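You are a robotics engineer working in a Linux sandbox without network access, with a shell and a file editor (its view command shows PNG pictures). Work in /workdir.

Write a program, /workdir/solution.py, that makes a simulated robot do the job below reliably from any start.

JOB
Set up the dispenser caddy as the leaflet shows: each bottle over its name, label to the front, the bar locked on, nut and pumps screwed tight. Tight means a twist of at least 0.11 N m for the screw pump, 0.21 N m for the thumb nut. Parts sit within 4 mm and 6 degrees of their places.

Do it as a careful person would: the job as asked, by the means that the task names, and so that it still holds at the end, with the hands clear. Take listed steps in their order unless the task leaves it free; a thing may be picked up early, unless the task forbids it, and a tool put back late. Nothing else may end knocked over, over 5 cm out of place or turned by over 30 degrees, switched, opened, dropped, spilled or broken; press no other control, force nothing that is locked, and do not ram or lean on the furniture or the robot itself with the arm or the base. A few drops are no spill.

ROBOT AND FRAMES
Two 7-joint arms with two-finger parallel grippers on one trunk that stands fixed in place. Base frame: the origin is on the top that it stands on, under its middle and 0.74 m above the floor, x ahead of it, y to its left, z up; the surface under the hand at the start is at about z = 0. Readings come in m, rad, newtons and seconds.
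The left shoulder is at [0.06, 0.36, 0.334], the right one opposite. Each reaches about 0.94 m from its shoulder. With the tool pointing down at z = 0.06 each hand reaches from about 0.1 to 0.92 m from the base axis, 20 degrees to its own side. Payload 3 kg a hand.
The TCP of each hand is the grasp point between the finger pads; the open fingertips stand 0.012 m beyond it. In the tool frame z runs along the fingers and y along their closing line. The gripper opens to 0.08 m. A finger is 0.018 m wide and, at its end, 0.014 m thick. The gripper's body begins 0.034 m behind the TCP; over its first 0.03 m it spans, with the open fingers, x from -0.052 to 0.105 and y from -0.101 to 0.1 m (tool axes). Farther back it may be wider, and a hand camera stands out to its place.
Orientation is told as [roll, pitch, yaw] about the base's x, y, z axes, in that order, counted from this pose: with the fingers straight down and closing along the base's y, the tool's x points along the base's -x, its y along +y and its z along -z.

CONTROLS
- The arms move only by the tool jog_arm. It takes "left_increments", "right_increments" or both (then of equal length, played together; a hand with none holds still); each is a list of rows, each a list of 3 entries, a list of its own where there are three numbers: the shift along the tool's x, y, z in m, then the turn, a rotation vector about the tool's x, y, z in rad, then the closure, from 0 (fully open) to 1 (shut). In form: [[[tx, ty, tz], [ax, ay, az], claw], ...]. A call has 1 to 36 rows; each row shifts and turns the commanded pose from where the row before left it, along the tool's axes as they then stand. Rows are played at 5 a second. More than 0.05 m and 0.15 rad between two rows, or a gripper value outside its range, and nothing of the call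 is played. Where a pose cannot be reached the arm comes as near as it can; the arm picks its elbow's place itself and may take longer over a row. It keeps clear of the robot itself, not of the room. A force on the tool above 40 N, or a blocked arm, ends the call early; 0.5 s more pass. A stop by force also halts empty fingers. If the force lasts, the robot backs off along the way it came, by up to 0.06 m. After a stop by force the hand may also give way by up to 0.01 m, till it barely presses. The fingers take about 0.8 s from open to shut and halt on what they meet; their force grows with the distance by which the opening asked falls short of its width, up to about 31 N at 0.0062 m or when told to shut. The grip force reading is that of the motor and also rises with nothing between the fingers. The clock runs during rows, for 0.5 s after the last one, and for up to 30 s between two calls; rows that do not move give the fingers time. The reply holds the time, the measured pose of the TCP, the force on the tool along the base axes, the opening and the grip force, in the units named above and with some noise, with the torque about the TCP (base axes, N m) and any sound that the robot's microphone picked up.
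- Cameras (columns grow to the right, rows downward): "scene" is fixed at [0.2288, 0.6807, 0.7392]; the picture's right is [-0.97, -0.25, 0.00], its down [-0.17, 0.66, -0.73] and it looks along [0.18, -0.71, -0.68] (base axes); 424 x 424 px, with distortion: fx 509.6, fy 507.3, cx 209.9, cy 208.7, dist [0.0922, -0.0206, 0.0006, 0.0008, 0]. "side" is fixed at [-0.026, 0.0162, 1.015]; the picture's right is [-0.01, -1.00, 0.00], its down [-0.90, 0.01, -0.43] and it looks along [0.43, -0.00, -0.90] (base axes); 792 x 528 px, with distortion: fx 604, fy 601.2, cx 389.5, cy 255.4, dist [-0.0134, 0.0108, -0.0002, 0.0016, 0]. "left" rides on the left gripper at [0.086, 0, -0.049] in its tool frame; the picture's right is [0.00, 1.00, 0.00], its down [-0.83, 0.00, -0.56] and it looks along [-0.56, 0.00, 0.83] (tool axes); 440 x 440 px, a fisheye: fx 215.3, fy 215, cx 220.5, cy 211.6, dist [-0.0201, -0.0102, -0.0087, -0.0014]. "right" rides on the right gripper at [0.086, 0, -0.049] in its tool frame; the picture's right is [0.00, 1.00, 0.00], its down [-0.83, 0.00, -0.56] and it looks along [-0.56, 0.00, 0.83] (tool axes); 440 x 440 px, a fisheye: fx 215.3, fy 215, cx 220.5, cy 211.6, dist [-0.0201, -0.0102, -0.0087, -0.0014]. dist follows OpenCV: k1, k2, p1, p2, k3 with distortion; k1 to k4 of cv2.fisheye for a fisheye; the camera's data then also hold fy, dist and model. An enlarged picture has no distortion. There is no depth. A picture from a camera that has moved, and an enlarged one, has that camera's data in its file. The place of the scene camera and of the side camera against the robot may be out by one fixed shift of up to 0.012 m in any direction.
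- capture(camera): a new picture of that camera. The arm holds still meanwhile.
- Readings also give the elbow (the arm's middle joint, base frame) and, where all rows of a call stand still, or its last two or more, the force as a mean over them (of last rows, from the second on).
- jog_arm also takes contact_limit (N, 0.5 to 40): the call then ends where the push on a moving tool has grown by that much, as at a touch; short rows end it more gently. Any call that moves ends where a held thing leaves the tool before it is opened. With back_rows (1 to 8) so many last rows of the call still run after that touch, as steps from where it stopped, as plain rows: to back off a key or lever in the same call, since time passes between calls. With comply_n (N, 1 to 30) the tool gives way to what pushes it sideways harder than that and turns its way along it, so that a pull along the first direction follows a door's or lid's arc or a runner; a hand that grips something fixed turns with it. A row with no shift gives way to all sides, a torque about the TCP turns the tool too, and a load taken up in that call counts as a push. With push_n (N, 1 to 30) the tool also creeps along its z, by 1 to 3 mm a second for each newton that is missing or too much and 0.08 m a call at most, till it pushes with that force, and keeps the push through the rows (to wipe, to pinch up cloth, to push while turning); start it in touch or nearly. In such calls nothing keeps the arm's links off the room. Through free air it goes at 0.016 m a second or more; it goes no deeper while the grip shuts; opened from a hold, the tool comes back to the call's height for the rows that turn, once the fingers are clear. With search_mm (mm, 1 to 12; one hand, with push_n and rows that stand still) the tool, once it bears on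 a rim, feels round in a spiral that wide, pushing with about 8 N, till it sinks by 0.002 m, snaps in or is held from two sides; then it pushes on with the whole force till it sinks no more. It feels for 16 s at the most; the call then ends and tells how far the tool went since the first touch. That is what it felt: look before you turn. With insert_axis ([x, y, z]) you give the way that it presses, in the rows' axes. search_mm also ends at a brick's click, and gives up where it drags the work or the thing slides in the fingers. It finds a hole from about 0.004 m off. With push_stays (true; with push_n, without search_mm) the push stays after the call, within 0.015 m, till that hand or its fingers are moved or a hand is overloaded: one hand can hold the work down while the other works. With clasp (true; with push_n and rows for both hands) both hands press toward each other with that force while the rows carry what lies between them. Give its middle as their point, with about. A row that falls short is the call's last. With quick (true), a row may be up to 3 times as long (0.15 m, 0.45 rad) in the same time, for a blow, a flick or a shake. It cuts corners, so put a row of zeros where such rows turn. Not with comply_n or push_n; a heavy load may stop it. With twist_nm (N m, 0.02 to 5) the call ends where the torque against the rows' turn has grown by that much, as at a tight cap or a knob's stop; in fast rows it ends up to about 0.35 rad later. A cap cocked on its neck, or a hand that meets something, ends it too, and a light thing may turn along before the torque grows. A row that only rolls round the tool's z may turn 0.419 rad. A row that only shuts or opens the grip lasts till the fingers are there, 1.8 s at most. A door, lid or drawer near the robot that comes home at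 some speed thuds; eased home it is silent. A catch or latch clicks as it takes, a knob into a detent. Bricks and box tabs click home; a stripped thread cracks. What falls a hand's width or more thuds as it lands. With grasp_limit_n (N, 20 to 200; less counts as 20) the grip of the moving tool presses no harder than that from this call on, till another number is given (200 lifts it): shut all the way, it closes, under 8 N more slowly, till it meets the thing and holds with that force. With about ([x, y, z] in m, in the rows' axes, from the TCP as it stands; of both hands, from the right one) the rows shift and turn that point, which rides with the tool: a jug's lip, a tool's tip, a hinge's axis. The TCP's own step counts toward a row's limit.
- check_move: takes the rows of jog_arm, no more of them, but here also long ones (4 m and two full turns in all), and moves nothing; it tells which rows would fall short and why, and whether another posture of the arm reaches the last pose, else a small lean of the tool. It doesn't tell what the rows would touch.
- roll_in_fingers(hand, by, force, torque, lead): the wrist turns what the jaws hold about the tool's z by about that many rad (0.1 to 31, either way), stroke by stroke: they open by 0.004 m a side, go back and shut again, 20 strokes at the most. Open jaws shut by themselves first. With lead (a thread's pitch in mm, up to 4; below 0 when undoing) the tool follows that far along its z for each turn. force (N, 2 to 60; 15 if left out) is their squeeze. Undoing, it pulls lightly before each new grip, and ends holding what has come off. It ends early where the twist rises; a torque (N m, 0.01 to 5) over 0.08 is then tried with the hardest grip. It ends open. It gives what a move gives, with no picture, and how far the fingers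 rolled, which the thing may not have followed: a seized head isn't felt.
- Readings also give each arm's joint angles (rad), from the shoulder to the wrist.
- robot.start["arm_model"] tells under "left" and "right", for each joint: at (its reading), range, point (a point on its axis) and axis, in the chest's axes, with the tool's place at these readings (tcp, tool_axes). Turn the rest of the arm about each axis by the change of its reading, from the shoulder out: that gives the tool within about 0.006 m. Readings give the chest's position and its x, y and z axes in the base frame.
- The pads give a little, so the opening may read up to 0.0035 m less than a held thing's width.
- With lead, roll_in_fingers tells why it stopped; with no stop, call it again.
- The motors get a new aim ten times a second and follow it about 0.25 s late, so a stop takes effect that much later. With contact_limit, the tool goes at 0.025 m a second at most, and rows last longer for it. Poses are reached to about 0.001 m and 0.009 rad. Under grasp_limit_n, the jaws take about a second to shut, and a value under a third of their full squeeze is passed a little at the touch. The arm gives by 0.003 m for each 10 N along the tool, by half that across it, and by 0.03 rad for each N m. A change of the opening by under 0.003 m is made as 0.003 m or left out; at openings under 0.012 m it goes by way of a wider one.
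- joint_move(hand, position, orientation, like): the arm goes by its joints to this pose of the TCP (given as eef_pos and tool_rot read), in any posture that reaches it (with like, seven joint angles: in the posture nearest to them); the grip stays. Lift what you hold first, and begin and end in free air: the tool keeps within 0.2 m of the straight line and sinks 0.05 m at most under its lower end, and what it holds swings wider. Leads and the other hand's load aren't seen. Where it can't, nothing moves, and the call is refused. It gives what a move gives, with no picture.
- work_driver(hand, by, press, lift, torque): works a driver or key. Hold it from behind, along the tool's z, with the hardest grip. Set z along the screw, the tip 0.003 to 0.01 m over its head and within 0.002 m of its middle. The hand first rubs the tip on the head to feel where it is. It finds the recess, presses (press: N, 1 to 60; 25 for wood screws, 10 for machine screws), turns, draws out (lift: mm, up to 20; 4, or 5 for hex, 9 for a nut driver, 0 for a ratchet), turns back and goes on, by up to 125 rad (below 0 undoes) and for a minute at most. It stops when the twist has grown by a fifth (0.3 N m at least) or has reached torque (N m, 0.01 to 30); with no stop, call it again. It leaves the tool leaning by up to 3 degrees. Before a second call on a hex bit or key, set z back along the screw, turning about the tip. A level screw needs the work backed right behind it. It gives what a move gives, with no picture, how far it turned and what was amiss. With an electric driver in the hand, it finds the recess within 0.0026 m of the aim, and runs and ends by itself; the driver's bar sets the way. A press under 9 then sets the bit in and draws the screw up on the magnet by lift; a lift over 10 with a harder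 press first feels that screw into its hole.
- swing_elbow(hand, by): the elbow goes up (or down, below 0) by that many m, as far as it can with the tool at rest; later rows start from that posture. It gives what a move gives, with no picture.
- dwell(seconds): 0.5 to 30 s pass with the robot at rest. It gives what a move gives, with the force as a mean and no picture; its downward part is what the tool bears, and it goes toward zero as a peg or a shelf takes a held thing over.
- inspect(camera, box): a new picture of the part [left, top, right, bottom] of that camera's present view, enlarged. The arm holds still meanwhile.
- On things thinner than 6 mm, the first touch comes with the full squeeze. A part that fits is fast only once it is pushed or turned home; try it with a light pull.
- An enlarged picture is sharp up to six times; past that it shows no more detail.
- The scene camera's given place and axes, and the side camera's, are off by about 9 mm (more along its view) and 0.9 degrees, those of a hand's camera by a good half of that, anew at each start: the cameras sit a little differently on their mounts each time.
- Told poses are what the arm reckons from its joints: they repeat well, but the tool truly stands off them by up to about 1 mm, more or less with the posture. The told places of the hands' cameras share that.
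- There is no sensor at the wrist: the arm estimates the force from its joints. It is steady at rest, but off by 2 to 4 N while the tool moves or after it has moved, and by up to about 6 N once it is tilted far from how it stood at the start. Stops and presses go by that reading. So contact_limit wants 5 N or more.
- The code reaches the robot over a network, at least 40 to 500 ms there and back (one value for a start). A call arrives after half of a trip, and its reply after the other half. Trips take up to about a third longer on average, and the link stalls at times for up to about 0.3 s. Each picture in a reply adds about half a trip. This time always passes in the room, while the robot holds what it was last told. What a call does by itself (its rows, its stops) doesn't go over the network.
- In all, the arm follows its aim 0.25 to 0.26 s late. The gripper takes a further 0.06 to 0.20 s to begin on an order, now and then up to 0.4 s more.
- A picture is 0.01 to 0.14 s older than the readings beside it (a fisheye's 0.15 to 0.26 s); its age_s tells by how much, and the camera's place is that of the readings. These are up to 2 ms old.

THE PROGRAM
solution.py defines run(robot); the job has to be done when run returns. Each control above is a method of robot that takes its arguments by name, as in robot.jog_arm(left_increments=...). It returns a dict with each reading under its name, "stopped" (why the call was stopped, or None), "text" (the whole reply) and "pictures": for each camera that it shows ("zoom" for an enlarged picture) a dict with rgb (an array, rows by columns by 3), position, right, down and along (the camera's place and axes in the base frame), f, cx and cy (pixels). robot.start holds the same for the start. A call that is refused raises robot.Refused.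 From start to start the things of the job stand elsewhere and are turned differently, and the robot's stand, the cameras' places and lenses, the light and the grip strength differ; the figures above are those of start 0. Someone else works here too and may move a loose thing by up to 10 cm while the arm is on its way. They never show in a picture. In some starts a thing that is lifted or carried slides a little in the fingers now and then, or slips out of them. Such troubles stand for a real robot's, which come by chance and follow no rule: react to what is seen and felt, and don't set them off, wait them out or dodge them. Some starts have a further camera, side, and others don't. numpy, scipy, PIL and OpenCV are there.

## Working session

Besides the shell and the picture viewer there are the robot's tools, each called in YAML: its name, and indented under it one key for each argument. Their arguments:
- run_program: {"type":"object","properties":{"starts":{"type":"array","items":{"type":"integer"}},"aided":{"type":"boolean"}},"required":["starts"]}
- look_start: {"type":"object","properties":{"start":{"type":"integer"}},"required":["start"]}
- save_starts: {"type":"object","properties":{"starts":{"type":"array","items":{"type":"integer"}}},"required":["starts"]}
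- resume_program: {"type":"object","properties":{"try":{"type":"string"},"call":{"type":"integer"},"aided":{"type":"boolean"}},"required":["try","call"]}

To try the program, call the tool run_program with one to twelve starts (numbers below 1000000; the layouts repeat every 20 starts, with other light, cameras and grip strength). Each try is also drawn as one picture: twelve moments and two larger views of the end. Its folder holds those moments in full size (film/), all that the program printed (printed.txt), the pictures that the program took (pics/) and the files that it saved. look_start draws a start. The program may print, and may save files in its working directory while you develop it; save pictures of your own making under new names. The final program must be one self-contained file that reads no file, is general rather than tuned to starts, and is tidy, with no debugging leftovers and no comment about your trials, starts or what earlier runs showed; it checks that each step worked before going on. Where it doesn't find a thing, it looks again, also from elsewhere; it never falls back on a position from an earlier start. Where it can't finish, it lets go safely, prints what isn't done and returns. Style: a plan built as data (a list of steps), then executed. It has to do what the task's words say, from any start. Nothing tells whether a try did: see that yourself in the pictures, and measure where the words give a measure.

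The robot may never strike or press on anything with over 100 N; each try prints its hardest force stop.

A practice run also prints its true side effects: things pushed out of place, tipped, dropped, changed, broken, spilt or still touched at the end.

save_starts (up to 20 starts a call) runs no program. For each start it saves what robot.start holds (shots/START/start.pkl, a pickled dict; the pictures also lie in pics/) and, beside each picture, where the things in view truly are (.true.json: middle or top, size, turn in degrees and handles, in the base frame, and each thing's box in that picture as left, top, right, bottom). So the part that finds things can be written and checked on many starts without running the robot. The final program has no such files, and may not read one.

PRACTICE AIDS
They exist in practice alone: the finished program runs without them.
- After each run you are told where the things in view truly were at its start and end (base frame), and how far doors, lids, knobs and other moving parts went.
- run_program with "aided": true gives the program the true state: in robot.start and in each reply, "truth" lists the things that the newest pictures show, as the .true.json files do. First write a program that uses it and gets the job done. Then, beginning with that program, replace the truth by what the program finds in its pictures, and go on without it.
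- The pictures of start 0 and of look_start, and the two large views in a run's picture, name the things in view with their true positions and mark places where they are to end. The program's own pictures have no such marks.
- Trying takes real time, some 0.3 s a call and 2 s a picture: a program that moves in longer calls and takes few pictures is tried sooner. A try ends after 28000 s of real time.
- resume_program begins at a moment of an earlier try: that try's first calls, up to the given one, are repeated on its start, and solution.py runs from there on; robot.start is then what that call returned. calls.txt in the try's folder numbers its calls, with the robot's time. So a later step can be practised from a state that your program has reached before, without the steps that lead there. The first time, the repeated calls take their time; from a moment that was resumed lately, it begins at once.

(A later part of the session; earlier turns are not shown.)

```bash
cd /workdir && cat src/c_vision.py src/d_find.py
```

```text
# ---------------------------------------------------------------- pictures

# Each material is a line through colours: red and blue against green, and brightness,
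# all as logarithms and counted from the colour of the table.
PALETTE = {
    'table': [(0.01, -0.02, -0.8), (0, 0, -0.2), (-0.01, 0.015, 0.25)],
    'dark': [(-0.03, 0.10, -1.9), (-0.045, 0.13, -0.6)],
    'white': [(-0.04, 0.07, -0.3), (-0.06, 0.10, 0.1), (-0.09, 0.16, 0.45)],
    'green': [(-0.2, -0.1, -0.9), (-0.5, -0.1, -1.2), (-0.3, 0.04, -0.55), (-0.19, 0.15, 0.0)],
    'brown': [(0.3, -0.2, -1.9), (0.42, -0.45, -1.2), (0.27, -0.15, -0.75), (0.18, 0.02, -0.5), (0.04, 0.14, -0.05)],
    'wood': [(0.11, -0.08, -0.1), (0.17, -0.22, -0.55), (0.16, -0.27, -1.1)],
    'brass': [(0.16, -0.62, -0.9), (0.08, -0.42, -0.3), (0.03, -0.33, 0.35), (-0.1, -0.15, 0.6), (-0.12, 0.15, 0.85)],
}
COLOUR_SPREAD = np.array([0.035, 0.045, 0.2], np.float32)
TABLE_POINTS = np.array([(x, y, 0) for x in np.arange(0.12, 0.5, 0.008) for y in np.arange(-0.52, 0.62, 0.008)])


def classify(colours):
    """For each material, how likely each colour belongs to it."""
    colours, distances = colours / COLOUR_SPREAD, []
    for line in PALETTE.values():
        line, pieces = np.array(line, np.float32) / COLOUR_SPREAD, []
        for a, b in zip(line, line[1:]):
            share = np.clip((colours - a) @ (b - a) / ((b - a) @ (b - a)), 0, 1)
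            pieces.append(np.linalg.norm(colours - a - share[..., None] * (b - a), axis=-1))
        distances.append(np.min(pieces, 0))
    odds = np.exp(-2 * (distances - np.min(distances, 0)))
    likely = dict(zip(PALETTE, odds / odds.sum(0)))
    likely['brown'] = likely['brown'] + 0.8 * likely['wood']
    likely['pale'] = likely['white'] + 0.87 * likely['table']
    likely['print'] = 1 - likely['table']
    return likely


def sample(image, pixels):
    pixels = pixels.astype(np.float32)
    return cv2.remap(image, pixels[..., 0], pixels[..., 1], cv2.INTER_LINEAR, borderMode=cv2.BORDER_REPLICATE)


class Mount:
    """How a camera truly sits against its told pose."""

    def __init__(self):
        self.error = np.eye(4)


class View:
    """A picture with its camera. Screens are parts of the robot in its way; detail is an enlarged part of it."""

    def __init__(self, picture, mount, screens):
        self.rgb = np.asarray(picture['rgb'], np.float32)
        axes = np.c_[picture['right'], picture['down'], picture['along']]
        self.told = frame(picture['position'], Rotation.from_matrix(axes).as_matrix())
        self.focal = np.array([picture['f'], picture.get('fy', picture['f'])], float)
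        self.centre = np.array([picture['cx'], picture['cy']], float)
        self.size = np.array(self.rgb.shape[1::-1])
        self.fisheye = picture['dist'] if picture.get('model') == 'fisheye' else None
        self.mount, self.screens, self.detail = mount, screens, None

    @property
    def pose(self):
        return self.told @ self.mount.error

    @property
    def eye(self):
        return self.pose[:3, 3]

    @cached_property
    def smooth(self):
        return cv2.GaussianBlur(np.log(self.rgb + 30), (0, 0), 0.7)

    @cached_property
    def materials(self):
        logs = np.log(cv2.GaussianBlur(self.rgb, (0, 0), 0.7) + 6)
        colours = np.dstack([logs[..., 0] - logs[..., 1], logs[..., 2] - logs[..., 1], logs.mean(2)])
        table = sample(colours, self.project(TABLE_POINTS[self.sees(TABLE_POINTS)])[None])[0]
        alike = np.abs(table[:, :2] - np.median(table[:, :2], 0)).sum(1)
        return classify(colours - np.median(table[alike <= np.median(alike)], 0))

    def pixels(self, local):
        """Pixels of points in the camera's frame."""
        off = np.hypot(local[..., 0], local[..., 1]) + 1e-12
        if self.fisheye is None:
            bent = off / np.maximum(local[..., 2], 1e-4)
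        else:
            angle = np.minimum(np.arctan2(off, local[..., 2]), 1.3)
            bent = angle * (1 + sum(k * angle ** (2 * i + 2) for i, k in enumerate(self.fisheye)))
        return self.centre + self.focal * local[..., :2] * (bent / off)[..., None]

    def project(self, points):
        return self.pixels(apply(inverse(self.pose), points))

    def shows(self, pixels):
        inside = ((pixels >= 3) & (pixels <= self.size - 4)).all(-1)
        if self.fisheye is not None:
            inside &= np.linalg.norm(pixels - self.centre, axis=-1) < self.size[0] / 2 - 5
        return inside

    def sees(self, points, things=()):
        """Which points are in the picture and behind neither these things nor the robot."""
        return (self.shows(self.project(points)) & unhidden(self.eye, points, things)
                & unhidden(self.eye, points, self.screens, 0.001))


# ------------------------------------------------------------- silhouettes


class Window:
    """A small pinhole picture of a ball of space: what each pixel gains if a new thing explains it.

    A pixel gains 1 where it has the new thing's colour and nothing known accounts for that, and
    loses 1 where it shows the table or a known thing that the new thing would have to hide.
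    """

    def __init__(self, view, scene, colours, centre=None, radius=np.inf, size=112):
        axes, half = view.pose[:3, :3], 1.55
        distance = 0.4 if centre is None else np.linalg.norm(centre - view.eye)
        if distance > 1.3 * radius:
            forward = unit(centre - view.eye)
            right = unit(np.cross(axes[:, 1], forward))
            axes, half = np.c_[right, np.cross(forward, right), forward], radius / np.sqrt(distance ** 2 - radius ** 2)
        self.pose, self.size, self.focal = frame(view.eye, axes), size, size / 2 / half
        line = (np.arange(size) - (size - 1) / 2) / self.focal
        local = unit(np.dstack(np.meshgrid(line, line) + (np.ones((size, size)),)))
        self.rays = local @ axes.T
        pixels = view.pixels(self.rays @ view.pose[:3, :3])
        seen = {name: sample(image, pixels) for name, image in view.materials.items()}
        explained, depth = self.explain(seen, scene, view.screens)
        inside = np.clip((view.size[0] / 2 - 5 - np.linalg.norm(pixels - view.centre, axis=-1)) / 25, 0, 1)
        inside[[0, -1]] = inside[:, [0, -1]] = 0
        self.fresh = (np.dstack([seen[colour] for colour in colours]) - explained[..., None]) * inside[..., None]
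        area = (local[..., 2:] ** 3 * 0.3 * distance / self.focal ** 2).astype(np.float32)
        self.gain, self.area = (self.fresh * area).astype(np.float32), area * inside[..., None]
        self.limit = np.where(self.fresh > 0, np.inf, depth[..., None]).astype(np.float32)

    def explain(self, seen, scene, screens):
        """How well the known scene accounts for each pixel, and the depth of the thing that does."""
        eye, rays = self.pose[:3, 3], self.rays.reshape(-1, 3)
        ground = eye - rays * eye[2] / np.minimum(rays[:, 2:], -1e-3)
        explained = np.where(scene.on_table(ground), seen['table'].ravel(), 1.0)
        depth = np.full(len(rays), np.inf)
        for thing in scene.things + screens:
            own_eye, own_rays = apply(inverse(thing.pose), eye), rays @ thing.pose[:3, :3]
            for solid in thing.shape.solids:
                entry = solid.entry(own_eye, own_rays, 0.001 if solid.colour else 0.002)
                hit = entry < np.inf
                fits = seen[solid.colour].ravel()[hit] if solid.colour not in (None, 'print') else 1.0
                explained[hit] = np.maximum(explained[hit], fits)
                depth[hit] = np.minimum(depth[hit], entry[hit])
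        return explained.reshape(self.size, -1), depth.reshape(self.size, -1)

    def project(self, points):
        local = apply(inverse(self.pose), points)
        return (self.size - 1) / 2 + self.focal * local[..., :2] / np.maximum(local[..., 2:], 0.004)

    def paint(self, shape, pose):
        """The shape's silhouette as far as known things do not hide it, one layer for each of its colours."""
        eye, patches = apply(inverse(pose), self.pose[:3, 3]), []
        for depth, solid in sorted(((np.linalg.norm(s.middle - eye), s) for s in shape.solids), key=lambda r: -r[0]):
            depth += 0.5 * solid.radius
            patches.append((solid.corners, solid.colour, depth))
            if solid.colour == 'pale':
                heights = solid.corners @ pose[2, :3]
                patches.append((solid.corners[heights > heights.max() - 0.006], 'white', depth))
        patches += [(hole, None, 0) for hole in shape.holes]
        pixels = (16 * self.project(apply(pose, np.vstack([patch[0] for patch in patches])))).astype(np.int32)
        canvas, first = np.zeros(self.gain.shape, np.float32), 0
        for corners, colour, depth in patches:
            paint = [depth * (colour == layer) for layer in shape.colours]
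            cv2.fillConvexPoly(canvas, cv2.convexHull(pixels[first:first + len(corners)]), paint, shift=4)
            first += len(corners)
        return (canvas > 0) & (canvas < self.limit)


class Evidence:
    """What some views say about a shape near a place."""

    def __init__(self, shape, centre, views, scene, reach=0.03):
        self.shape, self.centre = shape, centre
        size = 96 if shape.radius < 0.08 else 176
        self.windows = [Window(view, scene, shape.colours, centre, shape.radius + reach, size) for view in views]
        self.windows = [window for window in self.windows if window.area.any()]

    def score(self, pose):
        return sum(window.gain[window.paint(self.shape, pose)].sum() for window in self.windows)

    def support(self, pose):
        """From 1 where the silhouette's unhidden part has the right colour to -1 where it is plainly empty."""
        area = sum(window.area[window.paint(self.shape, pose).any(2)].sum() for window in self.windows)
        return self.score(pose) / (area + 5e-5)

    def climb(self, pose, freedom, rounds=14):
        """Improve a pose by random steps that shrink; the columns of freedom span the first steps."""
        random, best = np.random.default_rng(0), self.score(pose)
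        for scale in np.geomspace(1, 0.1, rounds):
            for step in scale * random.normal(size=(16, 6)) * (random.random((16, 6)) < 0.6) @ freedom.T:
                trial = nudged(pose, step, apply(pose, self.shape.middle))
                score = self.score(trial)
                if score > best:
                    pose, best = trial, score
        return best, pose


def seeds(shape, rests, views, scene, count=20000):
    """Promising poses: ways to rest (any way at all, if none are given) laid on pixels of the shape's colour."""
    random = np.random.default_rng(0)
    marks = [(point, shape.colours.index(solid.colour)) for solid in shape.solids for point in solid.skin(shape.spacing)]
    points, layers = map(np.array, zip(*[marks[i] for i in random.permutation(len(marks))[:48]]))
    windows = [Window(view, scene, shape.colours, size=400) for view in views]
    spots = [window.rays[(window.fresh[..., 0] > 0.5) & (window.rays[..., 2] < -0.2)] for window in windows]
    spots = np.vstack([np.c_[rays, np.tile(view.eye, (len(rays), 1))] for rays, view in zip(spots, views)])
    if not len(spots):
        return []
    weight = -spots[:, 2] ** 3
    rays, eyes = np.split(spots[random.choice(len(spots), count, p=weight / weight.sum())], 2, axis=1)
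    anchors = random.choice(points[layers == 0], count)
    if rests:
        ways = np.array(rests)[random.integers(len(rests), size=count)]
        axes = Rotation.from_rotvec(random.uniform(0, TURN, (count, 1)) * Z).as_matrix() @ ways[:, :3, :3]
        anchors = np.einsum('nij,nj->ni', axes, anchors)
        heights = anchors[:, 2] + ways[:, 2, 3]
    else:
        axes = Rotation.from_quat(random.normal(size=(count, 4))).as_matrix()
        anchors = np.einsum('nij,nj->ni', axes, anchors)
        heights = random.uniform(0, 0.14, count)
    origins = eyes + rays * ((heights - eyes[:, 2]) / rays[:, 2])[:, None] - anchors
    placed = np.einsum('nij,kj->nki', axes, points) + origins[:, None]
    score = np.where(scene.on_table(origins) & (placed[..., 2].min(1) > -0.004), 0.0, -np.inf)
    for window in windows:
        pixels = np.clip(window.project(placed).round().astype(int), 0, window.size - 1)
        spot = pixels[..., 1], pixels[..., 0], layers
        shown = np.linalg.norm(placed - window.pose[:3, 3], axis=2) + 0.01 < window.limit[spot]
        score += (window.fresh[spot] * shown).mean(1)
    chosen = []
    for i in np.argsort(-score)[:600]:
        if score[i] > 0 and all(np.abs(placed[i] - placed[k]).max() > 0.006 + 0.15 * shape.radius for k in chosen):
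            chosen.append(i)
    return [frame(origins[i], axes[i]) for i in chosen[:40]]


# ------------------------------------------------------------------- edges


def visible_edges(view, thing, scene):
    """Base-frame points of the edges that a view shows, their pixels and normals there, and which are outlines."""
    points, along, outline = thing.shape.edges(apply(inverse(thing.pose), view.eye))
    points, along = apply(thing.pose, points), along @ thing.pose[:3, :3].T
    keep = view.sees(points, scene.things) & (np.abs(np.sum(unit(points - view.eye) * along, 1)) < 0.96)
    pixels = view.project(points[keep])
    tangents = unit(view.project(points[keep] + 1e-4 * along[keep]) - pixels)
    return points[keep], pixels, tangents[:, ::-1] * [-1, 1], outline[keep]


def nearest_edges(view, pixels, normals, reach):
    """For each pixel: the offset along its normal to the likeliest edge, and how clear that edge is."""
    offsets = np.arange(-reach - 1, reach + 1.25, 0.5)
    line = pixels[:, None] + offsets[None, :, None] * normals[:, None]
    tangents = (normals[:, ::-1] * [1, -1])[:, None]
    profile = np.mean([sample(view.smooth, line + k * tangents) for k in (-2, -1, 0, 1, 2)], 0)
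    contrast = np.linalg.norm(profile[:, 2:] - profile[:, :-2], axis=2)
    before, here, after, offsets = contrast[:, :-2], contrast[:, 1:-1], contrast[:, 2:], offsets[2:-2]
    merit = np.where((here >= before) & (here > after), here / (here + 0.1), 0) * np.exp(-0.7 * (offsets / reach) ** 2)
    best = (np.arange(len(pixels)), merit.argmax(1))
    bend = np.maximum(2 * here[best] - before[best] - after[best], 1e-6)
    offset = offsets[best[1]] + 0.25 * np.clip((after[best] - before[best]) / bend, -1, 1)
    return offset, np.where(merit[best] > 0, np.clip((here[best] - 0.015) / 0.06, 0, 1), 0)


def fit_edges(thing, views, scene, freedom):
    """Move a thing within its freedom onto the edges in the views.

    Returns the share of its outline that was found, and the information on its six coordinates.
    """
    start, details = thing.pose, views + [view.detail for view in views if view.detail]
    rounds = [(views, 2.5, 0), (views, 2, 0), (details, 4, 0), (details, 3, 0.3), (details, 2.5, 0.3), (details, 2, 0.3)]
    for pictures, reach, crease_weight in rounds:
        information, pull, found = np.zeros((6, 6)), np.zeros(6), [np.zeros(3)]
        for view in pictures:
            points, pixels, normals, outline = visible_edges(view, thing, scene)
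            if len(points) > 2:
                offset, clear = nearest_edges(view, pixels, normals, reach)
                weight = clear * np.where(outline, 1, crease_weight) / (1 + (2 * offset / reach) ** 2) ** 2
                slope = np.array([np.sum((view.project(points + 1e-6 * axis) - pixels) * normals, 1) / 1e-6
                                  for axis in np.eye(3)]).T
                jacobian = np.c_[slope, np.cross(points - thing.middle, slope)]
                information += jacobian.T @ (jacobian * weight[:, None])
                pull += jacobian.T @ (weight * offset)
                found.append((clear * (np.abs(offset) < 1.5))[outline])
        drift = np.linalg.pinv(freedom) @ step_between(start, thing.pose, apply(start, thing.shape.middle))
        step = freedom @ np.linalg.solve(freedom.T @ information @ freedom + np.eye(6), freedom.T @ pull - drift)
        thing.pose = nudged(thing.pose, step, thing.middle)
    return np.concatenate(found).mean(), information


# ---------------------------------------------------------- finding things


def freedom(shift, turn, axes=np.eye(3)):
    """How far a thing may be off along and about some axes; a single number counts for all three."""
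    return np.kron(np.eye(2), axes) * np.r_[np.ones(3) * shift, np.ones(3) * turn]


RESTING = freedom((0.005, 0.005, 0), (0, 0, 0.15))
LOOSE = freedom(0.005, 0.15)


@dataclass
class Scene:
    """The things that there are, and where the table ends; walls stand at its right and back."""
    members: list
    left: float = 0.85
    right: float = -0.85
    back: float = 0.9

    @property
    def things(self):
        return [thing for thing in self.members if thing.pose is not None]

    def without(self, *things):
        return replace(self, members=[thing for thing in self.members if thing not in things])

    def on_table(self, points, margin=0.0):
        x, y = points[..., 0], points[..., 1]
        return (x > margin - 0.04) & (x < self.back - margin) & (y > self.right + margin) & (y < self.left - margin)

    def find_table(self, views):
        xs, ys = np.arange(0.2, 0.9, 0.004), np.arange(-0.85, 0.85, 0.004)
        grid = np.stack(np.meshgrid(xs, ys, 0, indexing='ij'), -1)[:, :, 0]
        votes = np.zeros(grid.shape[:2])
        for view in views:
            seen = view.sees(grid.reshape(-1, 3), self.things).reshape(votes.shape)
            votes += seen * (sample(view.materials['table'], view.project(grid)) - 0.55)
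        across = np.cumsum(votes[xs < 0.45].sum(0))
        self.right, self.left = ys[across.argmin()], ys[across.argmax()]
        self.back = xs[np.cumsum(np.maximum(votes, -0.2)[:, (ys > self.right) & (ys < self.left)].sum(1)).argmax()]


@dataclass
class Fit:
    pose: np.ndarray = None
    score: float = 0.0
    support: float = -1.0
    outline: float = 0.0
    information: np.ndarray = None

    @property
    def merit(self):
        return self.score * (0.2 + self.outline)

    @property
    def fair(self):
        return self.support > 0.1 and self.outline > 0.35

    @property
    def good(self):
        return self.support > 0.25 and self.outline > 0.68


def settle(shape, pose, views, scene, play):
    """Fit a shape that is about at a pose: by its edges alone, and by its silhouette first."""
    evidence, fits = Evidence(shape, apply(pose, shape.middle), views, scene), []
    for start in (pose, evidence.climb(pose, play)[1]):
        thing = Thing(shape, start)
        outline, information = fit_edges(thing, views, scene, play)
        if shape.turned:
            thing.pose = frame(thing.pose[:3, 3], rotation(turn_onto(pose[:3, 2], thing.pose[:3, 2])) @ pose[:3, :3])
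        fits.append(Fit(thing.pose, evidence.score(thing.pose), evidence.support(thing.pose), outline, information))
    return max(fits, key=lambda fit: fit.support + 2 * fit.outline)


def best_pose(shape, poses, views, scene, play, rounds=14):
    """The pose that the most promising of some poses climb to."""
    evidence, rated, near_by = [], [], 0.01 + 0.3 * shape.radius
    for pose in poses:
        middle = apply(pose, shape.middle)
        near = [item for item in evidence if np.linalg.norm(item.centre - middle) < near_by]
        if not near and len(evidence) < 8:
            evidence.append(Evidence(shape, middle, views, scene, near_by + 0.025))
            near = evidence[-1:]
        if near:
            rated.append((near[0].score(pose), pose, near[0]))
    for keep, effort in ((14, rounds // 3), (3, rounds)):
        rated = [item.climb(pose, play, effort) + (item,) for _, pose, item in sorted(rated, key=lambda r: -r[0])[:keep]]
    return max(rated, key=lambda r: r[0], default=(0, None))[1]


def locate(item, guesses, views, scene):
    """The best fit of an item: at one of the guesses, resting anywhere or, failing these, in any pose at all."""
    def search(poses, play):
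        pose = best_pose(item.shape, poses, views, scene, play)
        poses = [] if pose is None else [pose] + [pose @ twin for twin in item.twins]
        poses = [pose for pose in poses if apply(pose, item.shape.corners)[:, 2].min() > -0.008]
        return [settle(item.shape, pose, views, scene, play) for pose in poses]

    fits = search(guesses, RESTING) + search(seeds(item.shape, item.rests, views, scene), RESTING)
    best = max(fits, key=lambda fit: fit.merit, default=Fit())
    if item.spots:
        fits = [] if best.pose is None else [settle(item.shape, best.pose, views, scene, LOOSE)]
        if not any(fit.good for fit in [best] + fits):
            fits += search(seeds(item.shape, [], views, scene), LOOSE)
        best = max([best] + [fit for fit in fits if fit.outline > best.outline + 0.04], key=lambda fit: fit.merit)
    return best


def label_faces(bottle):
    """For each face of a bottle: a grid of points where a label would be, and the way that the face looks."""
    grid = np.stack(np.meshgrid(np.arange(*LABEL[0], 0.0004), -BOTTLE_HALF, np.arange(*LABEL[1], 0.0004)), -1)[0]
    return [(apply(bottle.pose @ turn, grid), -(bottle.pose @ turn)[:3, 1]) for turn in bottle.same]


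def lettering(face, view, scene):
    """How strongly a face is patterned, or None where the view does not show it well."""
    grid, outward = face
    seen = view.detail.sees(grid[::4, ::4].reshape(-1, 3), scene.things)
    if seen.mean() < 0.97 or outward @ unit(view.eye - grid.mean((0, 1))) < 0.3:
        return None
    patch = np.log(sample(view.detail.rgb.mean(2), view.detail.project(grid)) + 20)
    return np.abs(cv2.GaussianBlur(patch, (0, 0), 2) - cv2.GaussianBlur(patch, (0, 0), 7))[6:-6, 6:-6].mean()


def read_label(bottle, views, scene):
    """Turn a bottle's pose so that its front is the labelled face; returns whether that face is known."""
    patterns = []
    for face in label_faces(bottle):
        seen = [value for value in (lettering(face, view, scene) for view in views) if value is not None]
        patterns.append(max(seen, default=LETTERED))
    bottle.pose = bottle.pose @ bottle.same[np.argmax(patterns)]
    return max(patterns) > LETTERED or patterns.count(LETTERED) == 1


def calibrate(mount, item, views, scene):
    """Correct a camera's mount until its views agree on where an item stands; returns how far they still differ."""
    def unpack(values):
        return nudged(frame(), values[:6], 0 * Z), nudged(start, np.r_[values[6:8], 0, 0, 0, values[8]], start[:3, 3])

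    def misfits(values):
        error, pose = unpack(values)
        return [step_between(pose, told @ error @ seen, apply(pose, item.shape.middle)) for told, seen, _ in sightings]

    def residuals(values):
        weighted = [weight @ misfit for (_, _, weight), misfit in zip(sightings, misfits(values))]
        return np.concatenate(weighted + [values[:6] / np.repeat((0.005, 0.01), 3)])

    for play in (RESTING, freedom(0.003, 0.02), freedom(0.002, 0.02)):
        start, sightings = item.pose, []
        for view in views:
            fit = settle(item.shape, start, [view], scene, play)
            doubt = 4 * np.linalg.inv(fit.information + np.eye(6)) + np.diag(np.repeat((0.0005, 0.003), 3) ** 2)
            if play is RESTING:
                doubt += np.diag(np.repeat((0.002, 0.03), 3) ** 2)
            sightings.append((view.told, inverse(view.pose) @ fit.pose, np.linalg.inv(np.linalg.cholesky(doubt))))
        values = least_squares(residuals, np.zeros(9), x_scale=0.01, loss='soft_l1').x
        mount.error, item.pose = unpack(values)
    return max(np.linalg.norm(misfit[:3]) for misfit in misfits(values))
```

```bash
cd /workdir && cat src/e_arm.py src/f_plan.py
```

```text
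# ------------------------------------------------------------------- arms

BRISK, CARRYING, SLOW, GENTLE = (0.045, 0.14), (0.025, 0.1), (0.005, 0.05), (0.001, 0.02)
FULL_OPENING = 0.08
PARKING = {'left': (0.32, 0.58, 0.45), 'right': (0.36, -0.38, 0.48)}


class Trouble(Exception):
    """Something did not go as it should."""


class Room:
    """What a moving arm has to keep clear of."""

    def __init__(self, scene):
        self.scene = scene
        self.points = np.vstack([apply(thing.pose, thing.shape.skin) for thing in scene.things])

    def gap(self, thing):
        """How far a thing is from other things and the walls, up to 0.04."""
        local = apply(inverse(thing.pose), self.points[np.abs(self.points - thing.middle).max(1) < thing.shape.radius + 0.04])
        near = local[((local > thing.shape.low - 0.04) & (local < thing.shape.high + 0.04)).all(1)]
        return min(thing.shape.distance(near).min(initial=0.04), self.wall_gap(thing.corners))

    def wall_gap(self, points):
        return min(points[:, 1].min() - self.scene.right, self.scene.back - points[:, 0].max())

    def arm_gap(self, arm, pose):
        wrist, elbow = arm.joints(pose)
        offsets, along = self.points[self.points[:, 2] > wrist[2] - 0.1] - wrist, elbow - wrist
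        offsets -= np.clip(offsets @ along / (along @ along), 0, 0.7)[:, None] * along
        return min(np.linalg.norm(offsets, axis=1).min(initial=1), wrist[2], self.wall_gap(wrist[None])) - 0.07

    def clearance(self, arm, poses, opening, load=None):
        """The least gap on a way of the hand; a load is a thing with its pose in the tool's frame."""
        least = 0.04
        for pose in poses:
            hand = hand_at(pose, opening)
            least = min(least, self.gap(hand), self.arm_gap(arm, pose), 4 * hand.corners[:, 2].min())
            if load:
                carried = Thing(load.shape, pose @ load.pose)
                least = min(least, self.gap(carried), carried.corners[:, 2].min())
            if least < 0:
                break
        return least


class Rig:
    """The robot with its newest readings."""

    def __init__(self, robot):
        self.robot, self.readings = robot, dict(robot.start)
        self.arms = {side: Arm(self, side) for side in SHOULDERS}

    def call(self, control, **arguments):
        try:
            reply = getattr(self.robot, control)(**arguments)
        except self.robot.Refused as refusal:
            raise Trouble(f'{control} was refused: {refusal}') from refusal
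        self.readings.update(reply)
        return reply


class Arm:
    def __init__(self, rig, side):
        self.rig, self.side, self.shoulder, self.mount = rig, side, SHOULDERS[side], Mount()
        self.closure = float(np.clip(1 - self.opening / FULL_OPENING, 0, 1))
        self.held = self.grasp = None

    def reading(self, name):
        return np.array(self.rig.readings[f'{self.side}_{name}'], float)

    @property
    def pose(self):
        return frame(self.reading('eef_pos'), Rotation.from_euler('xyz', self.reading('tool_rot')).as_matrix() @ DOWN)

    @property
    def opening(self):
        return float(self.reading('gripper_width'))

    @property
    def load(self):
        return self.held and Thing(self.held.shape, inverse(self.grasp))

    def polar(self, pose):
        """Bearing from the shoulder, radius, height, and the tool's twist and swing against that bearing."""
        offset = pose[:3, 3] - self.shoulder
        axes = rotation(-heading(offset) * Z) @ pose[:3, :3] @ DOWN
        swing = turn_onto(Z, axes[:, 2])
        twist = wrap(heading(rotation(-swing) @ axes[:, 0]) - 0.78) + 0.78
        return np.r_[heading(offset), np.hypot(*offset[:2]), offset[2], twist, swing[:2]]

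    def arc(self, a, b):
        """Poses from a (left out) to b that go round the shoulder and keep the wrist within its range."""
        a, b, poses = self.polar(a), self.polar(b), []
        sweep = max(abs(b[0] - a[0]) / 0.35, abs(b[3] - a[3]) / 0.8, np.linalg.norm(b[4:] - a[4:]) / 0.3)
        count = min(int(sweep) + 1, 6)
        for share in (np.arange(count) + 1) / count:
            bearing, radius, height, twist, *swing = a + share * (b - a)
            radius += max(0.34 - radius, 0) * np.sin(share * HALF)
            axes = rotation(bearing * Z) @ rotation(swing + [0]) @ rotation(twist * Z) @ DOWN
            poses.append(frame(self.shoulder + radius * compass(bearing) + height * Z, axes))
        return poses

    def joints(self, pose, elbow=None):
        """About where the wrist and the elbow are at a pose."""
        axis = pose[:3, 2]
        flange = pose[:3, 3] - 0.2104 * axis
        outward = compass(heading(flange - self.shoulder)) + 0.3 * Z if elbow is None else flange - elbow
        wrist = flange - 0.088 * unit(outward - (outward @ axis) * axis)
        span, direction = np.linalg.norm(wrist - self.shoulder), unit(wrist - self.shoulder)
        along = (span ** 2 + 0.3266 ** 2 - 0.3928 ** 2) / (2 * span)
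        rise = np.sqrt(max(0.3266 ** 2 - along ** 2, 0)) * unit(Z - direction[2] * direction)
        return wrist, self.shoulder + along * direction + rise

    def strain(self, pose):
        """How awkward a pose is for this arm; infinite where it is out of reach."""
        wrist, twist, lean = self.joints(pose)[0], abs(self.polar(pose)[3] - 0.78), HALF - tilt_of(pose)
        span, apart = (np.linalg.norm(wrist - self.shoulder * (1, sign, 1)) for sign in (1, -1))
        if twist > 2.6 or lean > 1.05 or not 0.18 < span < 0.715:
            return np.inf
        excess = (twist - 1.9) / 0.6, (0.31 - span) / 0.06, (span - 0.6) / 0.08, (0.38 - apart) / 0.1
        return sum(max(value, 0) ** 2 for value in excess) + 2 * lean ** 2 + 0.5 * span

    def body(self):
        elbow = self.reading('elbow')
        wrist = self.joints(self.pose, elbow)[0]
        return [hand_at(self.pose, self.opening), limb(self.shoulder, elbow, 0.085), limb(elbow, wrist, 0.075)]

    def route(self, start, goal, room, opening, load=None):
        """The lowest clear way up, across and down again, or None."""
        for height in (0, 0.06, 0.1, 0.14, 0.17, 0.2, 0.23, 0.27, 0.31, 0.36, 0.43):
            up, over = (shifted(pose, max(height - pose[2, 3], 0) * Z) for pose in (start, goal))
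            across = self.arc(up, over)
            if room.clearance(self, along_path([up] + across, 0.03, 0.25), opening, load) > 0.02:
                upright = between(start, up, 0.02, 1) + between(over, goal, 0.02, 1)
                return [up, up] + across + [over, goal] if room.clearance(self, upright, opening) > 0.003 else None
        return None

    def rows(self, poses):
        steps = [inverse(a) @ b for a, b in zip([self.pose] + poses, poses)]
        rows = [[step[:3, 3].round(6).tolist(), rotation_vector(step[:3, :3]).round(6).tolist(), self.closure]
                for step in steps]
        return {f'{self.side}_increments': rows}

    def reaches(self, path):
        path = [b for a, b in zip([self.pose] + path, path) if max(separation(a, b)) > 1e-4]
        return not path or 'every row is in reach' in self.rig.call('check_move', **self.rows(path[:36]))['text']

    def move(self, path, pace, **limits):
        """Follow a path; returns why the robot stopped on the way, or None."""
        setbacks = 0
        while path:
            poses = along_path([self.pose] + path, *pace)
            now, path = poses[:36], poses[36:]
            stopped = self.rig.call('jog_arm', **self.rows(now), **limits)['stopped']
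            self.follow_load()
            if stopped:
                return stopped
            misses = [np.dot(separation(self.pose, pose), (1, 0.15)) for pose in now]
            if misses[-1] > 0.012:
                setbacks, path = setbacks + 1, now[np.argmin(misses):] + path
                if setbacks > 3:
                    raise Trouble(f'the {self.side} arm cannot get there')
        return None

    def go(self, path, pace=None, **limits):
        stopped = self.move(path, pace or (CARRYING if self.held else BRISK), **limits)
        if stopped:
            raise Trouble(f'the {self.side} arm was stopped: {stopped}')

    def trim(self, pose):
        """Take up what the last move has left over."""
        for _ in range(2):
            if np.dot(separation(self.pose, pose), (1, 0.08)) > 0.0006:
                self.go([pose, pose], SLOW)

    def follow_load(self):
        if self.held:
            item, item.pose = self.held, self.pose @ inverse(self.grasp)
            if abs(self.opening - item.width) > 0.006:
                if self.opening < 0.003:
                    self.held = item.pose = None
                raise Trouble(f'the {item.name} is not held as it should be')

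    def grip(self, opening, force=200):
        self.closure = float(1 - opening / FULL_OPENING)
        self.rig.call('jog_arm', **self.rows([self.pose]), grasp_limit_n=force)
        self.rig.call('dwell', seconds=0.6)

    def look(self, points=None):
        """A view of the hand's camera, with the part around some points enlarged."""
        self.rig.call('dwell', seconds=0.6)
        self.follow_load()
        picture = self.rig.call('capture', camera=self.side)['pictures'][self.side]
        view = View(picture, self.mount, [thing for arm in self.rig.arms.values() for thing in arm.body()])
        if points is not None:
            pixels = np.clip(view.project(points), 0, view.size)
            half = int(np.clip(np.ptp(pixels, axis=0).max() / 2 + 12, 37, 150))
            centre = np.clip((pixels.min(0) + pixels.max(0)) / 2, half, view.size - half).astype(int)
            zoom = self.rig.call('inspect', camera=self.side, box=np.r_[centre - half, centre + half].tolist())
            view.detail = View(zoom['pictures']['zoom'], self.mount, view.screens)
        return view


# ---------------------------------------------------------- planning moves

STANDOFF = 0.07
SNUG = 0.0015


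@dataclass(eq=False)
class Place:
    """Where a part can be put: a pose on another thing or, with no anchor, on the table."""
    offset: np.ndarray
    anchor: Item = None
    stops: tuple = (0.025,)     # heights above it from which the hand takes aim
    slack: float = 0.003        # how much higher the part may come to rest
    aside: float = 0.0          # how far the hand steps aside at the first stop to see past the part

    @property
    def pose(self):
        return self.anchor.pose @ self.offset if self.anchor else self.offset

    def entrance(self, grasp):
        return shifted(self.pose, self.stops[0] * Z) @ grasp @ frame(self.aside * Y)

    def holds(self, part):
        """Whether a part sits here; a screwed part may have any yaw, and may have sunk along its thread."""
        step = step_between(self.pose, part.pose, part.pose[:3, 3])
        turn = tilt_of(part.pose) if part.sides > 4 else np.linalg.norm(step[3:])
        return np.hypot(*step[:2]) < 0.004 and -0.01 < step[2] < 0.0035 and turn < 0.1


def backed(pose, distance=STANDOFF):
    return pose @ frame(-distance * Z)


def hand_fits(arm, part, pose, room):
    """How much room the hand has on its way in to a pose, or out of it."""
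    return room.clearance(arm, [backed(pose, back) for back in (0, 0.012, 0.025, 0.045, STANDOFF)], part.opening)


def cramp(gap):
    return max(0.008 - gap, 0) / 0.008


def holds_on(part, arms, room):
    """The ways to take hold of a part where it is: cost, arm and the hand's pose in the part's frame."""
    up = part.pose[2, :3]
    first = heading(up) if part.sides > 4 and abs(up[2]) < 0.98 else 0.0
    for side, lean, arm in itertools.product(first + angles(part.sides), angles(24), arms):
        axes, found = rotation(side * Z) @ rotation(lean * Y) @ DOWN, 0
        if up @ axes[:, 2] > -0.55 or abs(up @ axes[:, 1]) > 0.6:
            continue
        for (rank, spot), back in itertools.product(enumerate(part.spots), (0, 0.0025, 0.005, 0.0095)):
            grasp = backed(frame(spot, axes), back)
            cost = arm.strain(part.pose @ grasp) + 0.3 * rank + 30 * back + 4 * abs(up @ axes[:, 1])
            gap = hand_fits(arm, part, part.pose @ grasp, room) if cost < np.inf and found < 2 else 0
            if gap > SNUG:
                found += 1
                yield cost + cramp(gap), arm, grasp


def ways_out(part, room):
    """Lists of offsets along which a part comes free of its neighbours, the plainest first."""
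    axis = part.pose[:3, 2]
    ways = [[(0.03 - part.shape.low[2]) * axis]] if axis[2] > 0.95 else []
    ways.append([0.04 * Z])
    for distance, direction in itertools.product((0.02, 0.045, 0.075, 0.11), [axis, -axis, *map(compass, angles(12))]):
        slide = 0.003 * Z + distance * direction
        if slide[2] > 0:
            ways.append([0.003 * Z, slide, slide + 0.04 * Z])
    allowed = min(room.gap(part), 0) - 0.0015
    for way in ways:
        poses = along_path([shifted(part.pose, offset) for offset in [0 * Z] + way + [way[-1] + 0.1 * Z]], 0.005, 1)
        if all(room.gap(Thing(part.shape, pose)) > allowed for pose in poses):
            yield way


def way_to_place(arm, part, grasp, start, place, room):
    """The hand's path with a part to the entrance of a place and down, or None where it does not fit."""
    hand, entrance = place.pose @ grasp, place.entrance(grasp)
    if hand_fits(arm, part, hand, room) > SNUG < room.clearance(arm, between(hand, entrance, 0.015, 1), part.width):
        path = arm.route(start, entrance, room, part.width, Thing(part.shape, inverse(grasp)))
        return path and path + [hand]
    return None


def free_spots(room, radius):
    """For each arm, the spot of the table within easy reach that has the most room around it."""
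    low = room.points[room.points[:, 2] < 0.2, :2]
    for shoulder in SHOULDERS.values():
        spots = [shoulder * (1, 1, 0) + reach * compass(bearing)
                 for reach in np.arange(0.32, 0.52, 0.03) for bearing in np.arange(-1.5, 1.55, 0.1)]
        gaps = [min(np.linalg.norm(low - spot[:2], axis=1).min(), room.wall_gap(spot[None]) - 0.06, 0.16)
                - 0.05 * np.linalg.norm(spot[:2] - (0.35, 0.7 * shoulder[1])) if room.scene.on_table(spot, 0.12) else 0
                for spot in spots]
        if max(gaps) > radius:
            yield spots[np.argmax(gaps)], heading(spots[np.argmax(gaps)] - shoulder)


def viewpoints(centre):
    """Cost, eye and the hand's poses that put its camera there with a point in view."""
    for azimuth, slant, distance in itertools.product(angles(16), (0.5, 0.8), (0.22, 0.3, 0.4)):
        eye = centre + distance * (np.sin(slant) * compass(azimuth) + np.cos(slant) * Z)
        for dip, skew in ((0, 0), (-0.3, 0), (0.3, 0), (0, -0.6), (0, 0.6)):
            axes = rotation((azimuth + HALF + skew) * Z) @ rotation((CAMERA_SLANT - slant + dip) * Y) @ DOWN
            yield 5 * distance + abs(dip) + abs(skew), tuple(eye), frame(eye - axes @ CAMERA, axes)


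def marks_on(item):
    """Points of an item that are worth seeing, with the directions that they face."""
    if item.sides == 4:
        return map(np.array, zip(*[(grid[i, j], outward) for grid, outward in label_faces(item)
                                   for i in (0, -1) for j in (0, -1)]))
    outward = np.array([compass(angle) for angle in angles(16)])
    return apply(item.pose, item.spots[0] if item.spots else item.shape.middle) + 0.012 * outward, outward
```

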